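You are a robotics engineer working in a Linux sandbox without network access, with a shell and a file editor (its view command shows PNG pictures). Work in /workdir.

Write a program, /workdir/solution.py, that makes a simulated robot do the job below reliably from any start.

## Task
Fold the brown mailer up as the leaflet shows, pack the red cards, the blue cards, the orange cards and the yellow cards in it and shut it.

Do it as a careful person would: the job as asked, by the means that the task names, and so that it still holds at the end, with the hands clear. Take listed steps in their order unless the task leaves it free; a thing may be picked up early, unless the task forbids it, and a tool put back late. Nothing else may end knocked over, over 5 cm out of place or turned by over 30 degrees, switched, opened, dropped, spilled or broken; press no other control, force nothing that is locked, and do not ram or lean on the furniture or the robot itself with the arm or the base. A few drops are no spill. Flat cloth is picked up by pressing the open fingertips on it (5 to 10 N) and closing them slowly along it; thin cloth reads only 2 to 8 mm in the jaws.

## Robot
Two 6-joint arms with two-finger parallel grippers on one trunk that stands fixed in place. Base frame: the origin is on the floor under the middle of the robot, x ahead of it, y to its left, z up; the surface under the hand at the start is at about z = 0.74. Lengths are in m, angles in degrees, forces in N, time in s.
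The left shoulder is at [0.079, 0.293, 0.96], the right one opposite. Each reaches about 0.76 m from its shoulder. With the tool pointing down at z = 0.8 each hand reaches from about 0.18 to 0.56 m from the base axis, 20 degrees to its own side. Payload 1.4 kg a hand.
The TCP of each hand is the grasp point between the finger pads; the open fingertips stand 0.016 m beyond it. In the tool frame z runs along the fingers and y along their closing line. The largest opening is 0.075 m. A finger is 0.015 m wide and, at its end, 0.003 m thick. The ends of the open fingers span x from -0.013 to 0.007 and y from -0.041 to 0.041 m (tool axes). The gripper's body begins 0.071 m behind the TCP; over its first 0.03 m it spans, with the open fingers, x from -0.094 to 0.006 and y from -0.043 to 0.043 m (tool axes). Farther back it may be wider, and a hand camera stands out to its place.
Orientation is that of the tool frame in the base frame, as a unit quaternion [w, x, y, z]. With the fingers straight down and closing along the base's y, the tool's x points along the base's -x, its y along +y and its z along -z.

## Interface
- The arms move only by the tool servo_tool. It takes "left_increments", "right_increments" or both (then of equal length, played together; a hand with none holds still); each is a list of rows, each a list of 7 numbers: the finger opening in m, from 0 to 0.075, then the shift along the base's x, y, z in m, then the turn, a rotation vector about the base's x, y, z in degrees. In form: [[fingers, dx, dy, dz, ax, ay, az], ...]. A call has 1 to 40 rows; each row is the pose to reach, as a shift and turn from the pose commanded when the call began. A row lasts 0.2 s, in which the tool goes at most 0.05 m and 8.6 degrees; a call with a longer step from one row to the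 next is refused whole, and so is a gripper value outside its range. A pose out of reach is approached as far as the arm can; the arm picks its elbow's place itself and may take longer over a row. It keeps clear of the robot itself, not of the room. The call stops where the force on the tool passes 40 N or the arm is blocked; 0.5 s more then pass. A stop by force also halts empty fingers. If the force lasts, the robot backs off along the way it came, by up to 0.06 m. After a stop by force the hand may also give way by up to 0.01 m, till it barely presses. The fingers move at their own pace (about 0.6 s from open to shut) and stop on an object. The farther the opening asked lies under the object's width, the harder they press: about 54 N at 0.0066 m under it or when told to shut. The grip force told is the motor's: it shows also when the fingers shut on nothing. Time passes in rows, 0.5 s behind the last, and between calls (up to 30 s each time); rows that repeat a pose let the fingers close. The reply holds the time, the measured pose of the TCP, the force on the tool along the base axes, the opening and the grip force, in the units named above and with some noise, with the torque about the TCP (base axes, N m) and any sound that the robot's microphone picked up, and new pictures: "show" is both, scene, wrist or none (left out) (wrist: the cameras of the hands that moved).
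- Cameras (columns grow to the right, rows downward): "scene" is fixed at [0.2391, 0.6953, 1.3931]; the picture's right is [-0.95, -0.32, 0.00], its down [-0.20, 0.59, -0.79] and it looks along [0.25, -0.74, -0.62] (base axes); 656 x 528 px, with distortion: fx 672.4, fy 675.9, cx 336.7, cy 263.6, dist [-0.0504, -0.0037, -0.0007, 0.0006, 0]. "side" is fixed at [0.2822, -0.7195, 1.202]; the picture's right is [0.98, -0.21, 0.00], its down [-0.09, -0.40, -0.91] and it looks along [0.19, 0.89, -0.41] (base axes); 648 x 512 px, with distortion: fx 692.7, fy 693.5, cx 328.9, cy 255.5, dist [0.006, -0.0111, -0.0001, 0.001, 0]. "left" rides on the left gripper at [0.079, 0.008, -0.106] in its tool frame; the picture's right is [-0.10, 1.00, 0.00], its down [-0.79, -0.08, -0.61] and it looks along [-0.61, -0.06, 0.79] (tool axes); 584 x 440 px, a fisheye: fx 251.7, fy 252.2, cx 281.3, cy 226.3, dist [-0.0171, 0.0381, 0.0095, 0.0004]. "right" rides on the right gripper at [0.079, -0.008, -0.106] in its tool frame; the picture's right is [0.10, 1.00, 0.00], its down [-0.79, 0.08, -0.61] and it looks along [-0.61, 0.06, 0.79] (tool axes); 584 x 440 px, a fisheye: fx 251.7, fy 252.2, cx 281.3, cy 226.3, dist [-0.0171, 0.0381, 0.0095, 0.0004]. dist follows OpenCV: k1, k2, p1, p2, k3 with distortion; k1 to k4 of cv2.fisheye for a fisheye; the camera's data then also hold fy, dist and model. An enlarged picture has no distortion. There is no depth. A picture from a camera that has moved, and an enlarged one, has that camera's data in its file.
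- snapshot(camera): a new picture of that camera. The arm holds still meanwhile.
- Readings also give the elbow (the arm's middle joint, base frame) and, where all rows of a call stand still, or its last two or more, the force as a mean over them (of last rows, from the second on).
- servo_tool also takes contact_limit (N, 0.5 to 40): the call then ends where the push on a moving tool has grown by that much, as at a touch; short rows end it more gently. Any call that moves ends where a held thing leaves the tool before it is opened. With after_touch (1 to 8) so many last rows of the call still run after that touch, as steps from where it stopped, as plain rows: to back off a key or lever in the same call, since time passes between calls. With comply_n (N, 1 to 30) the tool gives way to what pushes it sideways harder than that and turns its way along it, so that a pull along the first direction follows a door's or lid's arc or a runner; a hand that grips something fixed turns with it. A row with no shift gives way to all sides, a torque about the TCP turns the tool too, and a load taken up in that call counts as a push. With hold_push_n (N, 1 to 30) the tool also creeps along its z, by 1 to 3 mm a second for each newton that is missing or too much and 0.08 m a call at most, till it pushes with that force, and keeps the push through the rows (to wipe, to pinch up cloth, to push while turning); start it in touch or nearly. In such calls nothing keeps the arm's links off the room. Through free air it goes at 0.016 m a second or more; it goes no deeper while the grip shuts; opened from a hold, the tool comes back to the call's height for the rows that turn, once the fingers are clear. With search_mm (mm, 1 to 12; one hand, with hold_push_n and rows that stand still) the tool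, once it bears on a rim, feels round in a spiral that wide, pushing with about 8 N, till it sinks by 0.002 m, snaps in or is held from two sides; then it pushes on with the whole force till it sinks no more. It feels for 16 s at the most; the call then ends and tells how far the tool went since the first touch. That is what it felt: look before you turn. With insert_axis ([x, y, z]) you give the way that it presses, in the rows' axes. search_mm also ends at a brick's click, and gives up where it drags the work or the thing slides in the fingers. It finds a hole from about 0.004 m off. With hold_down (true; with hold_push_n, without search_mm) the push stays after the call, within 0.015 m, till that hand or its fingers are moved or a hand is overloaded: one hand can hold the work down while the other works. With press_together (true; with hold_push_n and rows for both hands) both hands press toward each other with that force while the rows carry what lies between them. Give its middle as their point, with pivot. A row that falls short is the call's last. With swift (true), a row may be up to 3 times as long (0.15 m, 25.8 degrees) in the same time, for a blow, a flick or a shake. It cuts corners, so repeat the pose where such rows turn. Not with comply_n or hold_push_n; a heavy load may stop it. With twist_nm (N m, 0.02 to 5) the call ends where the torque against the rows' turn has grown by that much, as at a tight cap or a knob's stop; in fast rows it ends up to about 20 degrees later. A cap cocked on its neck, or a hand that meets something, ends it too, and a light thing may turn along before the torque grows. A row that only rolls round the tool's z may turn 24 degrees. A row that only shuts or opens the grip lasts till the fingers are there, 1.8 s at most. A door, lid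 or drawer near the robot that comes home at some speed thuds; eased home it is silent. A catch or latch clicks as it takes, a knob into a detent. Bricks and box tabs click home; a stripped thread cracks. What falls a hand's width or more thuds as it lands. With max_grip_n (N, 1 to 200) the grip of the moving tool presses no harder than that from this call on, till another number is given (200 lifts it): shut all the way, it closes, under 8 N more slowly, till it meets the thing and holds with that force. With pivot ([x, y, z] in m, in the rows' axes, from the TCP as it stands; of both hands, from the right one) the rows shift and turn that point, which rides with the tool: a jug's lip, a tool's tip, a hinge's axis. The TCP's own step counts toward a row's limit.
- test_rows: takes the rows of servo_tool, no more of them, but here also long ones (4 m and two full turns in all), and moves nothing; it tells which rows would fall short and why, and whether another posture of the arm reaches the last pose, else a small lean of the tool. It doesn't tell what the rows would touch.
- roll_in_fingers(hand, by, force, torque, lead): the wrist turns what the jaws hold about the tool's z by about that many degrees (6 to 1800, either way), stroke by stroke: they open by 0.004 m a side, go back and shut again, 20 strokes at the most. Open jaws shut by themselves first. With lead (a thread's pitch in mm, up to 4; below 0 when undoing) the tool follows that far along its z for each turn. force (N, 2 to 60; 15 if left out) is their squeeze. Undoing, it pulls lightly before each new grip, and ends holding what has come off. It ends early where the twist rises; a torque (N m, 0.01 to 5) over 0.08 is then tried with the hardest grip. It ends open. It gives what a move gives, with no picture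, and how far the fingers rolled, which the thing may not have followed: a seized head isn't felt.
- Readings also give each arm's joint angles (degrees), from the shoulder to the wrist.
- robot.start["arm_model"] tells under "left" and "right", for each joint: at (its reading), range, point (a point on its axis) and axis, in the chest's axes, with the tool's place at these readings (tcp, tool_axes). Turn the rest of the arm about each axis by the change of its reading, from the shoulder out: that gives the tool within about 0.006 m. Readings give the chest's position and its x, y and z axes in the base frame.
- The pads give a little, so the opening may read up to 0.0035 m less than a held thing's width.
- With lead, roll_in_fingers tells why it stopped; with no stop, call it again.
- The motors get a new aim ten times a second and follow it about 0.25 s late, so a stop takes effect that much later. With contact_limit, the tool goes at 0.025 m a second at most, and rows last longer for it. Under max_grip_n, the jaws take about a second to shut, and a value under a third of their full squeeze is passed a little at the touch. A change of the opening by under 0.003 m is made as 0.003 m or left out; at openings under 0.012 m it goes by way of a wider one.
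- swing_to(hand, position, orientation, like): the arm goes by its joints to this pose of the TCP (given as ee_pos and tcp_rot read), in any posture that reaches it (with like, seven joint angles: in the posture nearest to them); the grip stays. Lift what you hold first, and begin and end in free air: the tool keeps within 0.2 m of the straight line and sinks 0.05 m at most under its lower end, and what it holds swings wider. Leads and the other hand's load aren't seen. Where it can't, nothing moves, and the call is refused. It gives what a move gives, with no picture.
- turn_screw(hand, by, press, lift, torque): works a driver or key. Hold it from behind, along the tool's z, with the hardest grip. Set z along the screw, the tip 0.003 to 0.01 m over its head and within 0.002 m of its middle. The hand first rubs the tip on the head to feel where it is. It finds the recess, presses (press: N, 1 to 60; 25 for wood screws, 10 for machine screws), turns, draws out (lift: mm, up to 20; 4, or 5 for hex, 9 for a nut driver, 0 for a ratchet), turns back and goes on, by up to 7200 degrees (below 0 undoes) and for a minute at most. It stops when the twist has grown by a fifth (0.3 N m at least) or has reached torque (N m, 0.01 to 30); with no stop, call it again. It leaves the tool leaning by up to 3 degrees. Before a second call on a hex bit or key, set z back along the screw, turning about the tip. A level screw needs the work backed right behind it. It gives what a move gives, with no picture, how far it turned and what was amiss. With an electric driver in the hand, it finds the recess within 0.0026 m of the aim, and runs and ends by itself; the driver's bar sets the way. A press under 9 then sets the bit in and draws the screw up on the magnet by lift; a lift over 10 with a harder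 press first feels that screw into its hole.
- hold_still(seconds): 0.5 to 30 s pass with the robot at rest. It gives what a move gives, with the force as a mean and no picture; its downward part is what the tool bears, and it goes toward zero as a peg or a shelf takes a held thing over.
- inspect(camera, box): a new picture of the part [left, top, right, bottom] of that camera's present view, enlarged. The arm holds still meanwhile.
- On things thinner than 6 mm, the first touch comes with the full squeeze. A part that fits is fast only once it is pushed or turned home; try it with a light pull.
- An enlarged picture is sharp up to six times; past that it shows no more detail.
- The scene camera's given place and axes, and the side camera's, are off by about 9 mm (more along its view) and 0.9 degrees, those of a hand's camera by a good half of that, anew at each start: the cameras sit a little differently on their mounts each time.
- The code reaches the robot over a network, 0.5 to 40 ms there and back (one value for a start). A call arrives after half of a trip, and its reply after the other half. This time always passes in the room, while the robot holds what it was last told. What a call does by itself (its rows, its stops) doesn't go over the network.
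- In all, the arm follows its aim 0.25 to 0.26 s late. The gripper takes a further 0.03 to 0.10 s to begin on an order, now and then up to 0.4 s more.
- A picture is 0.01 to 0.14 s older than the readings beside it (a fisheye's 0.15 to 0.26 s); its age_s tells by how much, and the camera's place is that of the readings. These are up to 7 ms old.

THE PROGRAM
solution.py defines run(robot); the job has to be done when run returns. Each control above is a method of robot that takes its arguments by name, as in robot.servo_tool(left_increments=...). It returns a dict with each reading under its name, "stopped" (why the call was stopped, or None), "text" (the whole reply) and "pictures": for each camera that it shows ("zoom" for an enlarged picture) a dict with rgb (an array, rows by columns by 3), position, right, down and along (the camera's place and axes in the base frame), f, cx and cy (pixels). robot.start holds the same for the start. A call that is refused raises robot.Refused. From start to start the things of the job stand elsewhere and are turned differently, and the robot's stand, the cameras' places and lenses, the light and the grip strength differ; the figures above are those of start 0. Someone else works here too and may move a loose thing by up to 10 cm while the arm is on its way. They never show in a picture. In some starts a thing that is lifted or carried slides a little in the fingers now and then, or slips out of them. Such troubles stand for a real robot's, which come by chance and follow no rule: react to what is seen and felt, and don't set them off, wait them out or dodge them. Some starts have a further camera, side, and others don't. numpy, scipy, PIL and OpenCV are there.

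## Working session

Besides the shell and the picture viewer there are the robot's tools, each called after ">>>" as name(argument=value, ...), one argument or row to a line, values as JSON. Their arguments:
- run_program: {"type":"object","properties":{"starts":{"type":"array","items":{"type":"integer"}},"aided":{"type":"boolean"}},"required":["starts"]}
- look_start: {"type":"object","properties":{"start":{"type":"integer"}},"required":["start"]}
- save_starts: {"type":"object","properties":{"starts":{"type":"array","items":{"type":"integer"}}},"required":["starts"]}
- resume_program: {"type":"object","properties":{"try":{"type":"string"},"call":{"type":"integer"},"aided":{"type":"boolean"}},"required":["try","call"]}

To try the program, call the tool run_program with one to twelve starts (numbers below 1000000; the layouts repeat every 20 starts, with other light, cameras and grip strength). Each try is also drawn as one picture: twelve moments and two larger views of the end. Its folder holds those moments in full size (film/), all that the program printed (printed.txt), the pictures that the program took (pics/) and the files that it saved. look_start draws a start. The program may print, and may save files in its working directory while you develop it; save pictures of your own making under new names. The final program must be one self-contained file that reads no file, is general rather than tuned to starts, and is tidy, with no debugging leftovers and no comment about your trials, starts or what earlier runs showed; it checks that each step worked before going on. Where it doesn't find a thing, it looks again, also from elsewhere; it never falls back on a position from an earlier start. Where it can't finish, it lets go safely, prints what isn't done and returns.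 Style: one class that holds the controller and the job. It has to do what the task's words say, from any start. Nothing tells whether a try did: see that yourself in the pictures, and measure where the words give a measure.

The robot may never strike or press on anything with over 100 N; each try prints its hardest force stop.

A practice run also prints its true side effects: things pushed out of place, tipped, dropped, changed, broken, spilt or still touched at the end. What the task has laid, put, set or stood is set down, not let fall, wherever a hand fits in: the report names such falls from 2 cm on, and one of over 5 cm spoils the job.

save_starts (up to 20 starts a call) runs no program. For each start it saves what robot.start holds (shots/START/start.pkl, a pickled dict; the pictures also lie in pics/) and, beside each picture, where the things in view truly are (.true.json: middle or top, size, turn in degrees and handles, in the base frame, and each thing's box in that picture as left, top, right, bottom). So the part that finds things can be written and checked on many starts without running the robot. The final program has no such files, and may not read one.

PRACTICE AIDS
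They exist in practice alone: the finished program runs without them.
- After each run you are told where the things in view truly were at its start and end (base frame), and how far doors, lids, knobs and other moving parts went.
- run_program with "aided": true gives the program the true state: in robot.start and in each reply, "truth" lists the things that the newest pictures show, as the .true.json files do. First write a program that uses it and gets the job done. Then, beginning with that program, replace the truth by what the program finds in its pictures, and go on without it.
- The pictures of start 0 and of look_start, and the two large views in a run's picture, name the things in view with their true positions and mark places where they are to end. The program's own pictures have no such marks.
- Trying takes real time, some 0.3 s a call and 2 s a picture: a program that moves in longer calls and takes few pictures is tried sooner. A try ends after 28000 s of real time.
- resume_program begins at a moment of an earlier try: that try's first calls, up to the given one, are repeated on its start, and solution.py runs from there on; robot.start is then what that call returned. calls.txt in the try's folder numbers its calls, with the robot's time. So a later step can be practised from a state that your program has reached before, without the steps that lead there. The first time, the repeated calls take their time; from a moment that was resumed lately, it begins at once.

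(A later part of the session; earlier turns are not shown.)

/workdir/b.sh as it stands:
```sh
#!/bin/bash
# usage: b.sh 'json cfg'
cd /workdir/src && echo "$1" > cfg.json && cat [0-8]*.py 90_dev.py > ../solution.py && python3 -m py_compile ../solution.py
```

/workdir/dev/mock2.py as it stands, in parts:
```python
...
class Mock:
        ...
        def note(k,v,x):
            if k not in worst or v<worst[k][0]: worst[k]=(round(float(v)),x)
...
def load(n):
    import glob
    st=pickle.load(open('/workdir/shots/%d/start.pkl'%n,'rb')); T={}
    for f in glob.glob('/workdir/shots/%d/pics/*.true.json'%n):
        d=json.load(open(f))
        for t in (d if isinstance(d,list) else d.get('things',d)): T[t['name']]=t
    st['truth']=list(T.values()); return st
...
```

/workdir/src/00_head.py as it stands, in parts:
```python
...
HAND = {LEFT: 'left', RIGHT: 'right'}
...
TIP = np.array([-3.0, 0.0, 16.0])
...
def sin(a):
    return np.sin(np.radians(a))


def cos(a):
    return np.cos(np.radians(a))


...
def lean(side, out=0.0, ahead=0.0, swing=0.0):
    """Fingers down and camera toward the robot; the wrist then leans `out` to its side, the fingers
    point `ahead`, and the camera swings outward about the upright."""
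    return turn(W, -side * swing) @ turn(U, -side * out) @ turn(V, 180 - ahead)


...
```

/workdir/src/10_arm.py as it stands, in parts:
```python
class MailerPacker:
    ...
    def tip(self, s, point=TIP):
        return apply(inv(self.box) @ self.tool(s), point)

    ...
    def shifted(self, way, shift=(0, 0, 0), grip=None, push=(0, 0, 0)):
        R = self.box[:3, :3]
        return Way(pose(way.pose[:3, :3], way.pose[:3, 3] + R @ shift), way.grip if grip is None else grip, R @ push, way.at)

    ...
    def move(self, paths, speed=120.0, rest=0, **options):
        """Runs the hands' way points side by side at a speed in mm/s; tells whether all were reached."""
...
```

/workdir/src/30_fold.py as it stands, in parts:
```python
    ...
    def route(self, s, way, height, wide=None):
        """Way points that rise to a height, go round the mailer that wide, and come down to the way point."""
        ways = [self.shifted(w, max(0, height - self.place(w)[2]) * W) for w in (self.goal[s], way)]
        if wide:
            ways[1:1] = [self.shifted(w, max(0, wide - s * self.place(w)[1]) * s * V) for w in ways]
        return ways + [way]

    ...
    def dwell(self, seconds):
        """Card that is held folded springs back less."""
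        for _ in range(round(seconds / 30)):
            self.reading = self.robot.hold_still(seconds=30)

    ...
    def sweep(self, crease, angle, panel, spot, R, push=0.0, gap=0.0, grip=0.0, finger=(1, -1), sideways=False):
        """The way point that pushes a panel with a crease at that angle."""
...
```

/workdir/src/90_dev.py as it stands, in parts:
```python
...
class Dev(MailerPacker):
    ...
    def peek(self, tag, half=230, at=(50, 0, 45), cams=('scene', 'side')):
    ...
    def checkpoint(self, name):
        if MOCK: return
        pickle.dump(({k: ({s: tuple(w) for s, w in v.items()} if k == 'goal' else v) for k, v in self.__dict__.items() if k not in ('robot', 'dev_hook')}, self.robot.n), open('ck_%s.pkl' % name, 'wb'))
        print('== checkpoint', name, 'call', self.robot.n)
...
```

>>> resume_program(
  try="061_start14",
  call=253,
  aided=true,
)

```text
start 14: the program ran to its end; ended at 794 s after 26 calls; force stops 0; side effects: none; picture: runs/064_start14/film.png
truly, at the start (base frame, m): brown mailer middle [0.387, -0.012, 0.741], turned -91.0 degrees; red cards middle [0.493, 0.213, 0.749], turned 0.0 degrees; brown mailer inside top [0.391, -0.012, 0.743], turned -91.0 degrees; blue cards middle [0.595, -0.2, 0.749], turned 2.0 degrees; orange cards middle [0.585, 0.191, 0.749], turned 10.0 degrees; yellow cards middle [0.673, -0.243, 0.749], turned -17.0 degrees; pink ticket roll middle [0.288, -0.433, 0.755], turned -65.0 degrees; pink ticket roll middle [0.36, -0.432, 0.755], turned -15.0 degrees; pink ticket roll middle [0.422, -0.388, 0.755], turned 10.0 degrees; pink ticket roll middle [0.284, -0.36, 0.755], turned -90.0 degrees; pink ticket roll middle [0.356, -0.358, 0.755], turned -40.0 degrees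; peg stand middle [0.547, -0.39, 0.767], turned -90.0 degrees; brown mailer right inner wall middle [0.384, -0.198, 0.741], turned to 0.0 degrees (shut 90.0, open 0.0); brown mailer left inner wall middle [0.391, 0.175, 0.741], turned to 0.0 degrees (shut 90.0, open 0.0); brown mailer right wall top middle [0.385, -0.167, 0.741], turned to 0.0 degrees (shut 90.0, open 0.0); brown mailer left wall top middle [0.39, 0.143, 0.741], turned to 0.0 degrees (shut 90.0, open 0.0)
truly, at the end (base frame, m): brown mailer middle [0.403, 0.003, 0.741], turned -90.0 degrees; red cards middle [0.493, 0.213, 0.749], turned 0.0 degrees; brown mailer inside top [0.407, 0.003, 0.743], turned -90.0 degrees; blue cards middle [0.595, -0.2, 0.749], turned 2.0 degrees; orange cards middle [0.585, 0.191, 0.749], turned 10.0 degrees; yellow cards middle [0.673, -0.243, 0.749], turned -17.0 degrees; brown mailer left wall top middle [0.403, 0.093, 0.8], turned to 81.0 degrees (shut 90.0, open 0.0); brown mailer right wall top middle [0.402, -0.087, 0.8], turned to 81.5 degrees (shut 90.0, open 0.0); pink ticket roll middle [0.356, -0.358, 0.755], turned -40.0 degrees; brown mailer left outer wall middle [0.403, 0.097, 0.771], turned to 89.6 degrees (shut 90.0, open 0.0); brown mailer left front ear middle [0.367, 0.094, 0.77], turned to 89.6 degrees (shut 90.0, open 0.0); brown mailer right outer wall middle [0.402, -0.09, 0.771], turned to 89.6 degrees (shut 90.0, open 0.0); brown mailer right front ear middle [0.367, -0.087, 0.77], turned to 89.6 degrees (shut 90.0, open 0.0); brown mailer left inner wall middle [0.403, 0.09, 0.772], turned to 98.2 degrees (shut 90.0, open 0.0); brown mailer right inner wall middle [0.402, -0.083, 0.772], turned to 97.7 degrees (shut 90.0, open 0.0);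 brown mailer left back ear middle [0.439, 0.093, 0.77], turned to 89.6 degrees (shut 90.0, open 0.0)
truly, parts that move: brown mailer right inner wall turns from 90 (shut) to 0 (open) degrees: 0 at the start, 0 to 97.9 on the way, 97.7 at the end; brown mailer left inner wall turns from 90 (shut) to 0 (open) degrees: 0 at the start, 0 to 107.7 on the way, 98.2 at the end; brown mailer right wall top turns from 90 (shut) to 0 (open) degrees: 0 at the start, 0 to 82.7 on the way, 81.5 at the end; brown mailer left wall top turns from 90 (shut) to 0 (open) degrees: 0 at the start, 0 to 98.3 on the way, 81 at the end; brown mailer right front ear turns from 90 (shut) to 0 (open) degrees: 89.6 at the start, 89.5 to 89.6 on the way, 89.6 at the end; brown mailer right outer wall turns from 90 (shut) to 0 (open) degrees: 89.6 at the start, 89.6 to 89.6 on the way, 89.6 at the end; brown mailer right back ear turns from 90 (shut) to 0 (open) degrees: 89.6 at the start, 89.5 to 89.6 on the way, 89.5 at the end; brown mailer front wall turns from 90 (shut) to 0 (open) degrees: 87.2 at the start, 87.2 to 88.9 on the way, 88.9 at the end
[33.1 76.2 52.1] [-0.9  2.4  0.5] [-16.1  67.3  17.4] 26.6 []
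#260 t778 down: back 88 beL 90 feL 90 front 88 iL 62 iR 98 lid -75 oL 89 tL 98 wL 89 off [ 6.5 -2.6  0. ] 2.0 tilt 0
[33.7 75.6 53. ] [-1.1  2.8  0.4] [-14.2  85.5  18. ] 8.6 []
#263 t780 pinched: back 88 beL 90 feL 90 front 88 iL 108 iR 98 lid -75 oL 90 tL 72 wL 89 off [ 7.5 -1.9  0. ] 1.5 tilt 1
== checkpoint astride call 263
NOTE 265 ['heard: click, click']
[33.7 77.4 47. ] [ -0.9   2.7 -10. ] [-13.9  86.4  17.8] 9.2 ['heard: click, click']
#267 t783 press 12: back 88 beL 90 feL 90 front 89 iL 100 iR 98 lid -75 oL 90 tL 81 wL 89 off [ 6.8 -1.5  0. ] 0.6 tilt 1
== checkpoint home call 267
#273 t794 side: beL 90 feL 90 feR 90 iL 98 iR 98 oL 90 oR 90 tL 81 tR 82 off [6.2 0.9 0. ] 0.6 tilt 0
#275 t794 locate: beL 90 feL 90 feR 90 iL 98 iR 98 oL 90 oR 90 tL 81 tR 82 off [6.2 0.9 0. ] 0.6 tilt 0
    (front unseen)     (back unseen) == checkpoint side2 call 279
```

```bash
cd /workdir && cat >> src/30_fold.py <<'EOF'

    def close_lid(self, s):
        """One hand holds a side wall while the other swings the lid over; it presses the lid home alone."""
        def hold(grip, rise=0.0, down=0.0):
            return self.way((-28 - rise / 4, -s * 90, 30 + rise), lean(-s, 0, 38), grip, TIP, -down * W)

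        def at(a, push=0.0, gap=0.0):
            spot, R = (np.interp(a, [0, 60], [205, 222]), s * np.interp(a, [-20, 60], [62, 40])), lean(s, np.interp(a, [0, 70], [58, 40]), 12)
            way = self.sweep('lid', a, 'lid', spot, R, push, gap)
            return way if a < 30 else self.shifted(way, push=push / sin(a) * (-W - 0.1 * cos(a) * U))

        first = self.angles['lid']
        start = at(first, gap=8)
        self.move({-s: self.route(-s, hold(30, 50), 85) + [hold(30)], s: self.route(s, self.shifted(start, 50 * s * V), 85, 170) + [start]})
        self.move({-s: [hold(0), hold(0), hold(0, 0, 10)]}, speed=80, rest=2)
        self.move({s: [at(a, np.interp(a - first, [0, 20], [0, 2.5])) for a in np.linspace(first, 42, 14)]}, speed=60, rest=1)
        self.note(self.tip(s), self.load(s))
        self.peek('half shut', half=150, at=(0, 0, 80))
        self.move({-s: [hold(0), hold(30), hold(30), self.shifted(hold(30), 42 * W - 42 * U), self.shifted(hold(30), 50 * W - 50 * U - 90 * s * V)]}, speed=80)
        for part in ((52, 62), (68, 74), (82, 90)):
            self.move({s: [at(a, 2.5) for a in part]}, speed=40, rest=1)
            self.note(self.tip(s), self.load(s), self.heard)
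            self.peek('closing', half=150, at=(0, 0, 80))
        self.checkpoint('closing')
        for f in (6, 12):
            self.move({s: at(92, f)}, speed=40, rest=3)
            self.note(self.tip(s), self.load(s), self.heard)
            self.peek('pressed', half=150, at=(0, 0, 80))
        self.dwell(30)
        self.move({s: [at(92), at(80), self.shifted(at(80), 50 * W + 80 * s * V)]}, speed=60)
        self.angles['lid'] = 90
        self.peek('shut', half=150, at=(0, 0, 80))
EOF
cat > tmp/built.txt <<'EOF'
exec(open("/workdir/tmp/before.txt").read()); j.angles.update({(e,s):90 for e in ("back ear","front ear","outer","top","inner") for s in HAND}); j.angles.update(back=88,front=88,lid=-75)
EOF
./b.sh '{"resume":["064_start14","side2"],"before":["exec(open(\"/workdir/tmp/built.txt\").read())"],"steps":["j.close_lid(RIGHT)","@shut"]}' && python3 dev/mock2.py 14
```

```text
dry run done: 12 calls 32 s!! 14 call 2 ['close_lid:651'] {'body left': (26, ('15/24', 0)), 'card left': (2, ('18/24', ('front', (4, -30, -30)))), 'card right': (4, ('23/24', ('lid', (4, 12, -23))))}
!! 14 call 3 ['close_lid:652'] {'body left': (5, ('3/6', 0))}
!! 14 call 5 ['close_lid:656'] {'body left': (-3, ('7/14', 0))}
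```

```bash
cd /workdir && ls && wc -l src/* && cat src/00_head.py && cat src/cfg.json && cat b.sh
```

```text
__pycache__
b.sh
dev
mk.sh
pics
runs
shots
solution.py
src
start0
tmp
  149 src/00_head.py
  180 src/10_arm.py
  340 src/30_fold.py
   96 src/90_dev.py
    1 src/cfg.json
   24 src/x1.txt
  790 total
"""Folds a roll-end mailer, packs four packs of cards in it and shuts it.

Lengths are in mm and angles in degrees, except joint angles (radians). The mailer's frame has its
origin in the middle of the base panel, u toward the lid, v to the left and w up.
"""
import re
from collections import namedtuple

import cv2
import numpy as np
from scipy.optimize import least_squares
from scipy.spatial.transform import Rotation

LEFT, RIGHT = 1, -1
HAND = {LEFT: 'left', RIGHT: 'right'}
JOINTS = [0, 1, 3, 4, 5, 6]
U, V, W = np.eye(3)

SERVO_GIVE = np.radians([0.72, 0.72, 0.72, 5.3, 5.3, 5.3])  # per N m
DRIVE_GIVE = np.radians([0.0, 0.04, 0.14, 0.5, 0.5, 0.5])  # per N m, unseen by the encoders
JOINT_LAG = np.radians([0.12, 0.3, 0.25, 0.2, 0.23, 0.14])  # from friction
LINK_WEIGHT = 9.81 * np.array([0.2, 1.47, 0.98, 0.47, 0.40, 0.75])
TIP = np.array([-3.0, 0.0, 16.0])
CORNER = np.array([3.0, 0.0, 16.0])  # of the fingertip, on the camera's side
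HALF = 1.5  # half the card's thickness

Way = namedtuple('Way', 'pose grip push at', defaults=[np.zeros(3), TIP])
Panel = namedtuple('Panel', 'parent axis point outline')


def sin(a):
    return np.sin(np.radians(a))


def cos(a):
    return np.cos(np.radians(a))


def unit(v):
    return np.asarray(v, float) / np.linalg.norm(v)


def rot(v):
    return cv2.Rodrigues(np.asarray(v, float))[0]


def turn(axis, angle):
    return rot(np.asarray(axis) * np.radians(angle))


def rotvec(R):
    return Rotation.from_matrix(R).as_rotvec()


def pose(R, p):
    T = np.eye(4)
    T[:3, :3], T[:3, 3] = R, p
    return T


def inv(T):
    return pose(T[:3, :3].T, -T[:3, :3].T @ T[:3, 3])


def hinge(axis, point, radians):
    R = rot(np.asarray(axis) * radians)
    return pose(R, point - R @ point)


def apply(T, P):
    return np.asarray(P, float) @ T[:3, :3].T + T[:3, 3]


def blend(A, B, t):
    R = rot(t * rotvec(B[:3, :3] @ A[:3, :3].T)) @ A[:3, :3]
    return pose(R, A[:3, 3] + t * (B[:3, 3] - A[:3, 3]))


def lean(side, out=0.0, ahead=0.0, swing=0.0):
    """Fingers down and camera toward the robot; the wrist then leans `out` to its side, the fingers
    point `ahead`, and the camera swings outward about the upright."""
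    return turn(W, -side * swing) @ turn(U, -side * out) @ turn(V, 180 - ahead)


def inside(outline, P):
    x, y = P[:, 0, None], P[:, 1, None]
    a, b = outline, np.roll(outline, -1, 0)
    cross = (b[:, 0] - a[:, 0]) * (y - a[:, 1]) / (b[:, 1] - a[:, 1] + 1e-12) + a[:, 0]
    return (((a[:, 1] > y) != (b[:, 1] > y)) & (x < cross)).sum(1) % 2 == 1


def finger_points(grip, which=(1, -1)):
    """Points on the fingers' faces, in the tool's frame."""
    h = np.r_[np.arange(0, 40, 1.0), np.arange(40, 79, 3.0)][:, None]
    back = np.interp(h, [0, 48, 60, 66], [-9, -50, -72, -92])
    x = back + (3.5 - back) * np.linspace(0, 1, 7)
    thick = np.interp(h, [0, 26, 65], [2.5, 7, 23])
    faces = [np.broadcast_arrays(x, k * (grip / 2 + t), TIP[2] - h) for k in which for t in (0, thick)]
    return np.concatenate([np.stack(f, -1).reshape(-1, 3) for f in faces])


def blank_panels():
    panels = {}

    def add(name, parent, axis, point, outline):
        panels[name] = Panel(parent, axis, np.array(point, float), np.array(outline, float))

    def mirror(points):
        return [(u, -v) for u, v in points][::-1]

    notch = [(-121.7 + 11 * cos(a), 11 * sin(a)) for a in np.linspace(90, -90, 7)]
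    corner = [(278 + 20 * cos(a), 57 + 20 * sin(a)) for a in np.linspace(0, 90, 5)] + [(246.6, 77)]
    ear = [(67.3, 90), (120, 90), (117, 126), (104, 148.7), (71, 148.7), (67.3, 145)]
    half = [(61.2, 158.1), (58.5, 213.2), (46, 213.2), (43.5, 216.6), (24, 216.6), (21.5, 213.2)]
    wing = [(124, 82), (240, 82), (224, 130), (177, 130), (160, 122.3), (143, 111), (131, 98)]
    add('base', None, V, (0, 0, 0), [(-64, -93.3), (64, -93.3), (64, 93.3), (-64, 93.3)])
    add('front', 'base', V, (-64, 0, 0), [(-64, -90), (-64, 90), (-121.7, 90)] + notch + [(-121.7, -90)])
    add('back', 'base', -V, (64, 0, 0), [(64, -90), (122.3, -90), (122.3, 90), (64, 90)])
    add('lid', 'back', -V, (122.3, 0, 0), [(122.3, -82), (246.6, -82), (246.6, 82), (122.3, 82)])
    add('flap', 'lid', -V, (246.6, 0, 0), mirror(corner) + corner)
    for s in HAND:
        for name, parent, v, outline in (
                ('back ear', 'back', 90, ear),
                ('front ear', 'front', 90, [(-u, v) for u, v in ear][::-1]),
                ('outer', 'base', 93.3, [(-65.5, 93.3), (65.5, 93.3), (65.5, 151.3), (-65.5, 151.3)]),
                ('top', ('outer', s), 151.3, [(-61.5, 151.3), (61.5, 151.3), (61.2, 158.1), (-61.2, 158.1)]),
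                ('inner', ('top', s), 158.1, half + [(-u, v) for u, v in half][::-1]),
                ('wing', 'lid', 82, wing)):
            add((name, s), parent, s * U, (0, s * v, 0), outline if s > 0 else mirror(outline))
    return panels


PANELS = blank_panels()
SLOTS = [np.array([(a * 20.5, b * 83.7), (a * 47, b * 83.7), (a * 47, b * 88.3), (a * 20.5, b * 88.3)])
         for a in (1, -1) for b in (1, -1)]


def panel_poses(angles):
    """Where each panel's flat coordinates lie in the mailer's frame, for these crease angles."""
    poses = {None: np.eye(4)}
    for name, p in PANELS.items():
        poses[name] = poses[p.parent] @ hinge(p.axis, p.point, np.radians(angles.get(name, 0)))
    return poses


class Setback(Exception):
    """A step did not work and trying again did not help."""


{"resume":["064_start14","side2"],"before":["exec(open(\"/workdir/tmp/built.txt\").read())"],"steps":["j.close_lid(RIGHT)","@shut"]}
#!/bin/bash
# usage: b.sh 'json cfg'
cd /workdir/src && echo "$1" > cfg.json && cat [0-8]*.py 90_dev.py > ../solution.py && python3 -m py_compile ../solution.py
```

```bash
cd /workdir && cat src/10_arm.py
```

```text
class MailerPacker:
    def __init__(self, robot):
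        self.robot = robot
        self.reading = robot.start
        self.arm = {s: self.load_arm(s) for s in HAND}
        self.trim = {s: np.zeros(12) for s in HAND}
        self.aim = {s: self.read_pose(s) for s in HAND}
        self.goal = {s: Way(self.tool(s), 1000 * self.reading[HAND[s] + '_grip_width'], np.zeros(3)) for s in HAND}
        self.drive = {s: (self.joints(s), 0) for s in HAND}
        self.box = np.eye(4)
        self.angles = {}
        self.heard = []

    # ---- Kinematics ----

    def load_arm(self, s):
        start = self.robot.start
        model = start['arm_model'][HAND[s]]
        chest = pose(np.array(start['chest axes']).T, 1000 * np.array(start['chest position']))
        axes = Rotation.from_matrix(np.array(model['tool_axes']).T).as_matrix()
        return dict(at=np.radians(model['at'])[JOINTS], range=np.radians(model['range'])[JOINTS],
                    point=apply(chest, 1000 * np.array(model['point'])[JOINTS]),
                    axis=np.array([unit(model['axis'][i]) for i in JOINTS]) @ chest[:3, :3].T,
                    tool=chest @ pose(axes, 1000 * np.array(model['tcp'])))

    def chain(self, s, q):
        """The tool's pose, and a point on and the axis of each joint."""
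        arm, T, points, axes = self.arm[s], np.eye(4), [], []
        for point, axis, angle in zip(arm['point'], arm['axis'], q - arm['at']):
            points.append(T[:3, :3] @ point + T[:3, 3])
            axes.append(T[:3, :3] @ axis)
            T = T @ hinge(axis, point, angle)
        return T @ arm['tool'], np.array(points), np.array(axes)

    def solve(self, s, target, q):
        """The joint angles near q that put the tool at the target, and whether they do."""
        q = np.array(q, float)
        for _ in range(50):
            T, points, axes = self.chain(s, q)
            error = np.r_[(target[:3, 3] - T[:3, 3]) / 1000, rotvec(target[:3, :3] @ T[:3, :3].T)]
            if np.abs(error).max() < 2e-5:
                break
            J = np.vstack([np.cross(axes, T[:3, 3] - points).T / 1000, axes.T])
            step = np.linalg.solve(J.T @ J + 1e-5 * np.eye(6), J.T @ error)
            q += step * min(1, 0.4 / np.abs(step).max())
        return q, np.abs(error).max() < 1e-3

    def weight_torque(self, s, q):
        T, P, axes = self.chain(s, q)
        centres = np.array([P[1], *(P[1:5] + P[2:6]) / 2, apply(T, [-35, 0, -100])])
        arms = np.array([LINK_WEIGHT[i:] @ (centres[i:] - P[i]) for i in range(6)]) / 1000
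        return axes[:, 1] * arms[:, 0] - axes[:, 0] * arms[:, 1]

    def slack(self, s, q):
        """How far the joints truly lie from their readings."""
        return self.trim[s][:6] + (DRIVE_GIVE + self.trim[s][6:]) * self.weight_torque(s, q)

    def read_pose(self, s):
        w, x, y, z = self.reading[HAND[s] + '_tcp_rot']
        return pose(Rotation.from_quat([x, y, z, w]).as_matrix(), 1000 * np.array(self.reading[HAND[s] + '_ee_pos']))

    def joints(self, s):
        return self.solve(s, self.read_pose(s), np.radians(self.reading[HAND[s] + '_joint angles'])[JOINTS])[0]

    def tool(self, s):
        q = self.joints(s)
        return self.chain(s, q + self.slack(s, q))[0]

    def tip(self, s, point=TIP):
        return apply(inv(self.box) @ self.tool(s), point)

    def load(self, s):
        """The force with which the fingertips push, from how far the joints trail their aims."""
        q = self.joints(s)
        T, points, axes = self.chain(s, q)
        levers = np.cross(axes, apply(T, TIP) - points) / 1000
        weights = 1 / np.array([3, 3, 3, 1, 1, 1])
        torque = (self.solve(s, self.aim[s], q)[0] - self.drive[s][1] - q) / SERVO_GIVE
        return self.box[:3, :3].T @ np.linalg.lstsq(levers * weights[:, None], torque * weights, rcond=None)[0]

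    def opening(self, s):
        return 1000 * self.reading[HAND[s] + '_grip_width']

    # ---- Motion ----

    def way(self, place, R, grip=0.0, point=TIP, push=(0, 0, 0)):
        """The tool's `point` at a place in the mailer's frame, pushing with a force in N."""
        return Way(self.box @ pose(R, place - R @ point), grip, self.box[:3, :3] @ push)

    def shifted(self, way, shift=(0, 0, 0), grip=None, push=(0, 0, 0)):
        R = self.box[:3, :3]
        return Way(pose(way.pose[:3, :3], way.pose[:3, 3] + R @ shift), way.grip if grip is None else grip, R @ push, way.at)

    def command(self, s, way, q):
        """The pose to ask for so that the soft arm reaches the way point and pushes as it says."""
        q, _ = self.solve(s, way.pose, q)
        T, points, axes = self.chain(s, q)
        torque = np.cross(axes, apply(T, way.at) - points) @ way.push / 1000
        wanted = q - self.slack(s, q) + (SERVO_GIVE + DRIVE_GIVE) * torque
        last, lead = self.drive[s]
        self.drive[s] = wanted, np.clip(lead + 2 * (wanted - last), -JOINT_LAG, JOINT_LAG)
        return self.chain(s, sum(self.drive[s]))[0], q

    def move(self, paths, speed=120.0, rest=0, **options):
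        """Runs the hands' way points side by side at a speed in mm/s; tells whether all were reached."""
        paths = {s: [self.goal[s]] + (p if isinstance(p, list) else [p]) for s, p in paths.items()}
        rows = {s: [] for s in paths}
        q = {s: self.joints(s) for s in paths}
        for i in range(1, max(map(len, paths.values()))):
            legs = {s: (p[min(i - 1, len(p) - 1)], p[min(i, len(p) - 1)]) for s, p in paths.items()}
            count = max(self.row_count(a, b, speed) for a, b in legs.values())
            for s, (a, b) in legs.items():
                for t in np.arange(1, count + 1) / count:
                    way = Way(blend(a.pose, b.pose, t), *(x + t * (y - x) for x, y in zip(a[1:], b[1:])))
                    aim, q[s] = self.command(s, way, q[s])
                    rows[s].append((aim, way.grip))
        for s in paths:
            rows[s] += rows[s][-1:] * rest
            self.goal[s] = paths[s][-1]
        return self.play(rows, options)

    def settle(self, s, within=1.0):
        """In free air: takes out what the hand lies off its way point."""
        for _ in range(3):
            if np.linalg.norm(self.tip(s) - self.place(self.goal[s])) < within:
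                break
            self.drive[s] = self.joints(s), self.drive[s][1]
            self.aim[s] = self.chain(s, sum(self.drive[s]))[0]
            self.move({s: self.goal[s]}, rest=1)

    @staticmethod
    def row_count(a, b, speed):
        shift = np.linalg.norm(b.pose[:3, 3] - a.pose[:3, 3]) + 2 * np.linalg.norm(b.push - a.push)
        angle = np.degrees(np.linalg.norm(rotvec(b.pose[:3, :3] @ a.pose[:3, :3].T)))
        return max(1, int(np.ceil(max(5 * shift / speed, angle / min(7, speed / 8), 1.5 * abs(b.grip - a.grip) / speed))))

    def play(self, rows, options):
        while any(rows.values()):
            rows, increments = self.limit_steps(rows), {}
            for s, path in rows.items():
                start, part = self.aim[s], path[:40]
                increments[HAND[s] + '_increments'] = [
                    np.r_[np.clip(grip, 0, 75) / 1000, (T[:3, 3] - start[:3, 3]) / 1000,
                          np.degrees(rotvec(T[:3, :3] @ start[:3, :3].T))].tolist() for T, grip in part]
                self.aim[s] = part[-1][0]
            self.reading = self.robot.servo_tool(**increments, **options)
            text, done = self.reading['text'], 40
            self.heard += [line for line in text.split('\n') if 'click' in line]
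            if self.reading['stopped'] or 'short by' in text:
                idle = {s: self.aim[s] for s in HAND if s not in rows and self.reading['stopped']}
                self.aim.update({s: self.read_pose(s) for s in (*rows, *idle)})
                slip = re.search(r'row (\d+).*left the tool', text)
                if not slip:
                    self.goal.update({s: Way(self.tool(s), self.goal[s].grip, np.zeros(3)) for s in (*rows, *idle)})
                    return False
                done = max(1, int(slip[1])) - 1
                rows.update({s: [(T, self.goal[s].grip)] * len(rows[-s]) for s, T in idle.items()})
            rows = {s: path[done:] for s, path in rows.items()}
        return True

    def limit_steps(self, rows):
        """Splits the rows that are longer than the robot takes."""
        last, split = {s: self.aim[s] for s in rows}, {s: [] for s in rows}
        for row in zip(*rows.values()):
            steps = [inv(last[s]) @ T for s, (T, _) in zip(rows, row)]
            count = int(max(max(np.linalg.norm(D[:3, 3]) / 45, np.linalg.norm(rotvec(D[:3, :3])) / 0.14) for D in steps)) + 1
            for s, (T, grip) in zip(rows, row):
                split[s] += [(blend(last[s], T, (i + 1) / count), grip) for i in range(count)]
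                last[s] = T
        return split

    def against(self, angles, panel, spot, R, grip=0.0, finger=(1, -1), gap=0.0):
        """The way point with the fingertip behind a spot of a panel's outer face, as deep as lets the
        finger just touch the panel."""
        T = panel_poses(angles)[panel]
        point = TIP + V * np.mean(finger) * grip / 2
        points = (finger_points(grip, finger) - point) @ R.T @ T[:3, :3] + [*spot, 0]
        depth = points[inside(PANELS[panel].outline, points), 2].max(initial=0)
        return self.way(apply(T, [*spot, -HALF - depth - gap]), R, grip, point)
```

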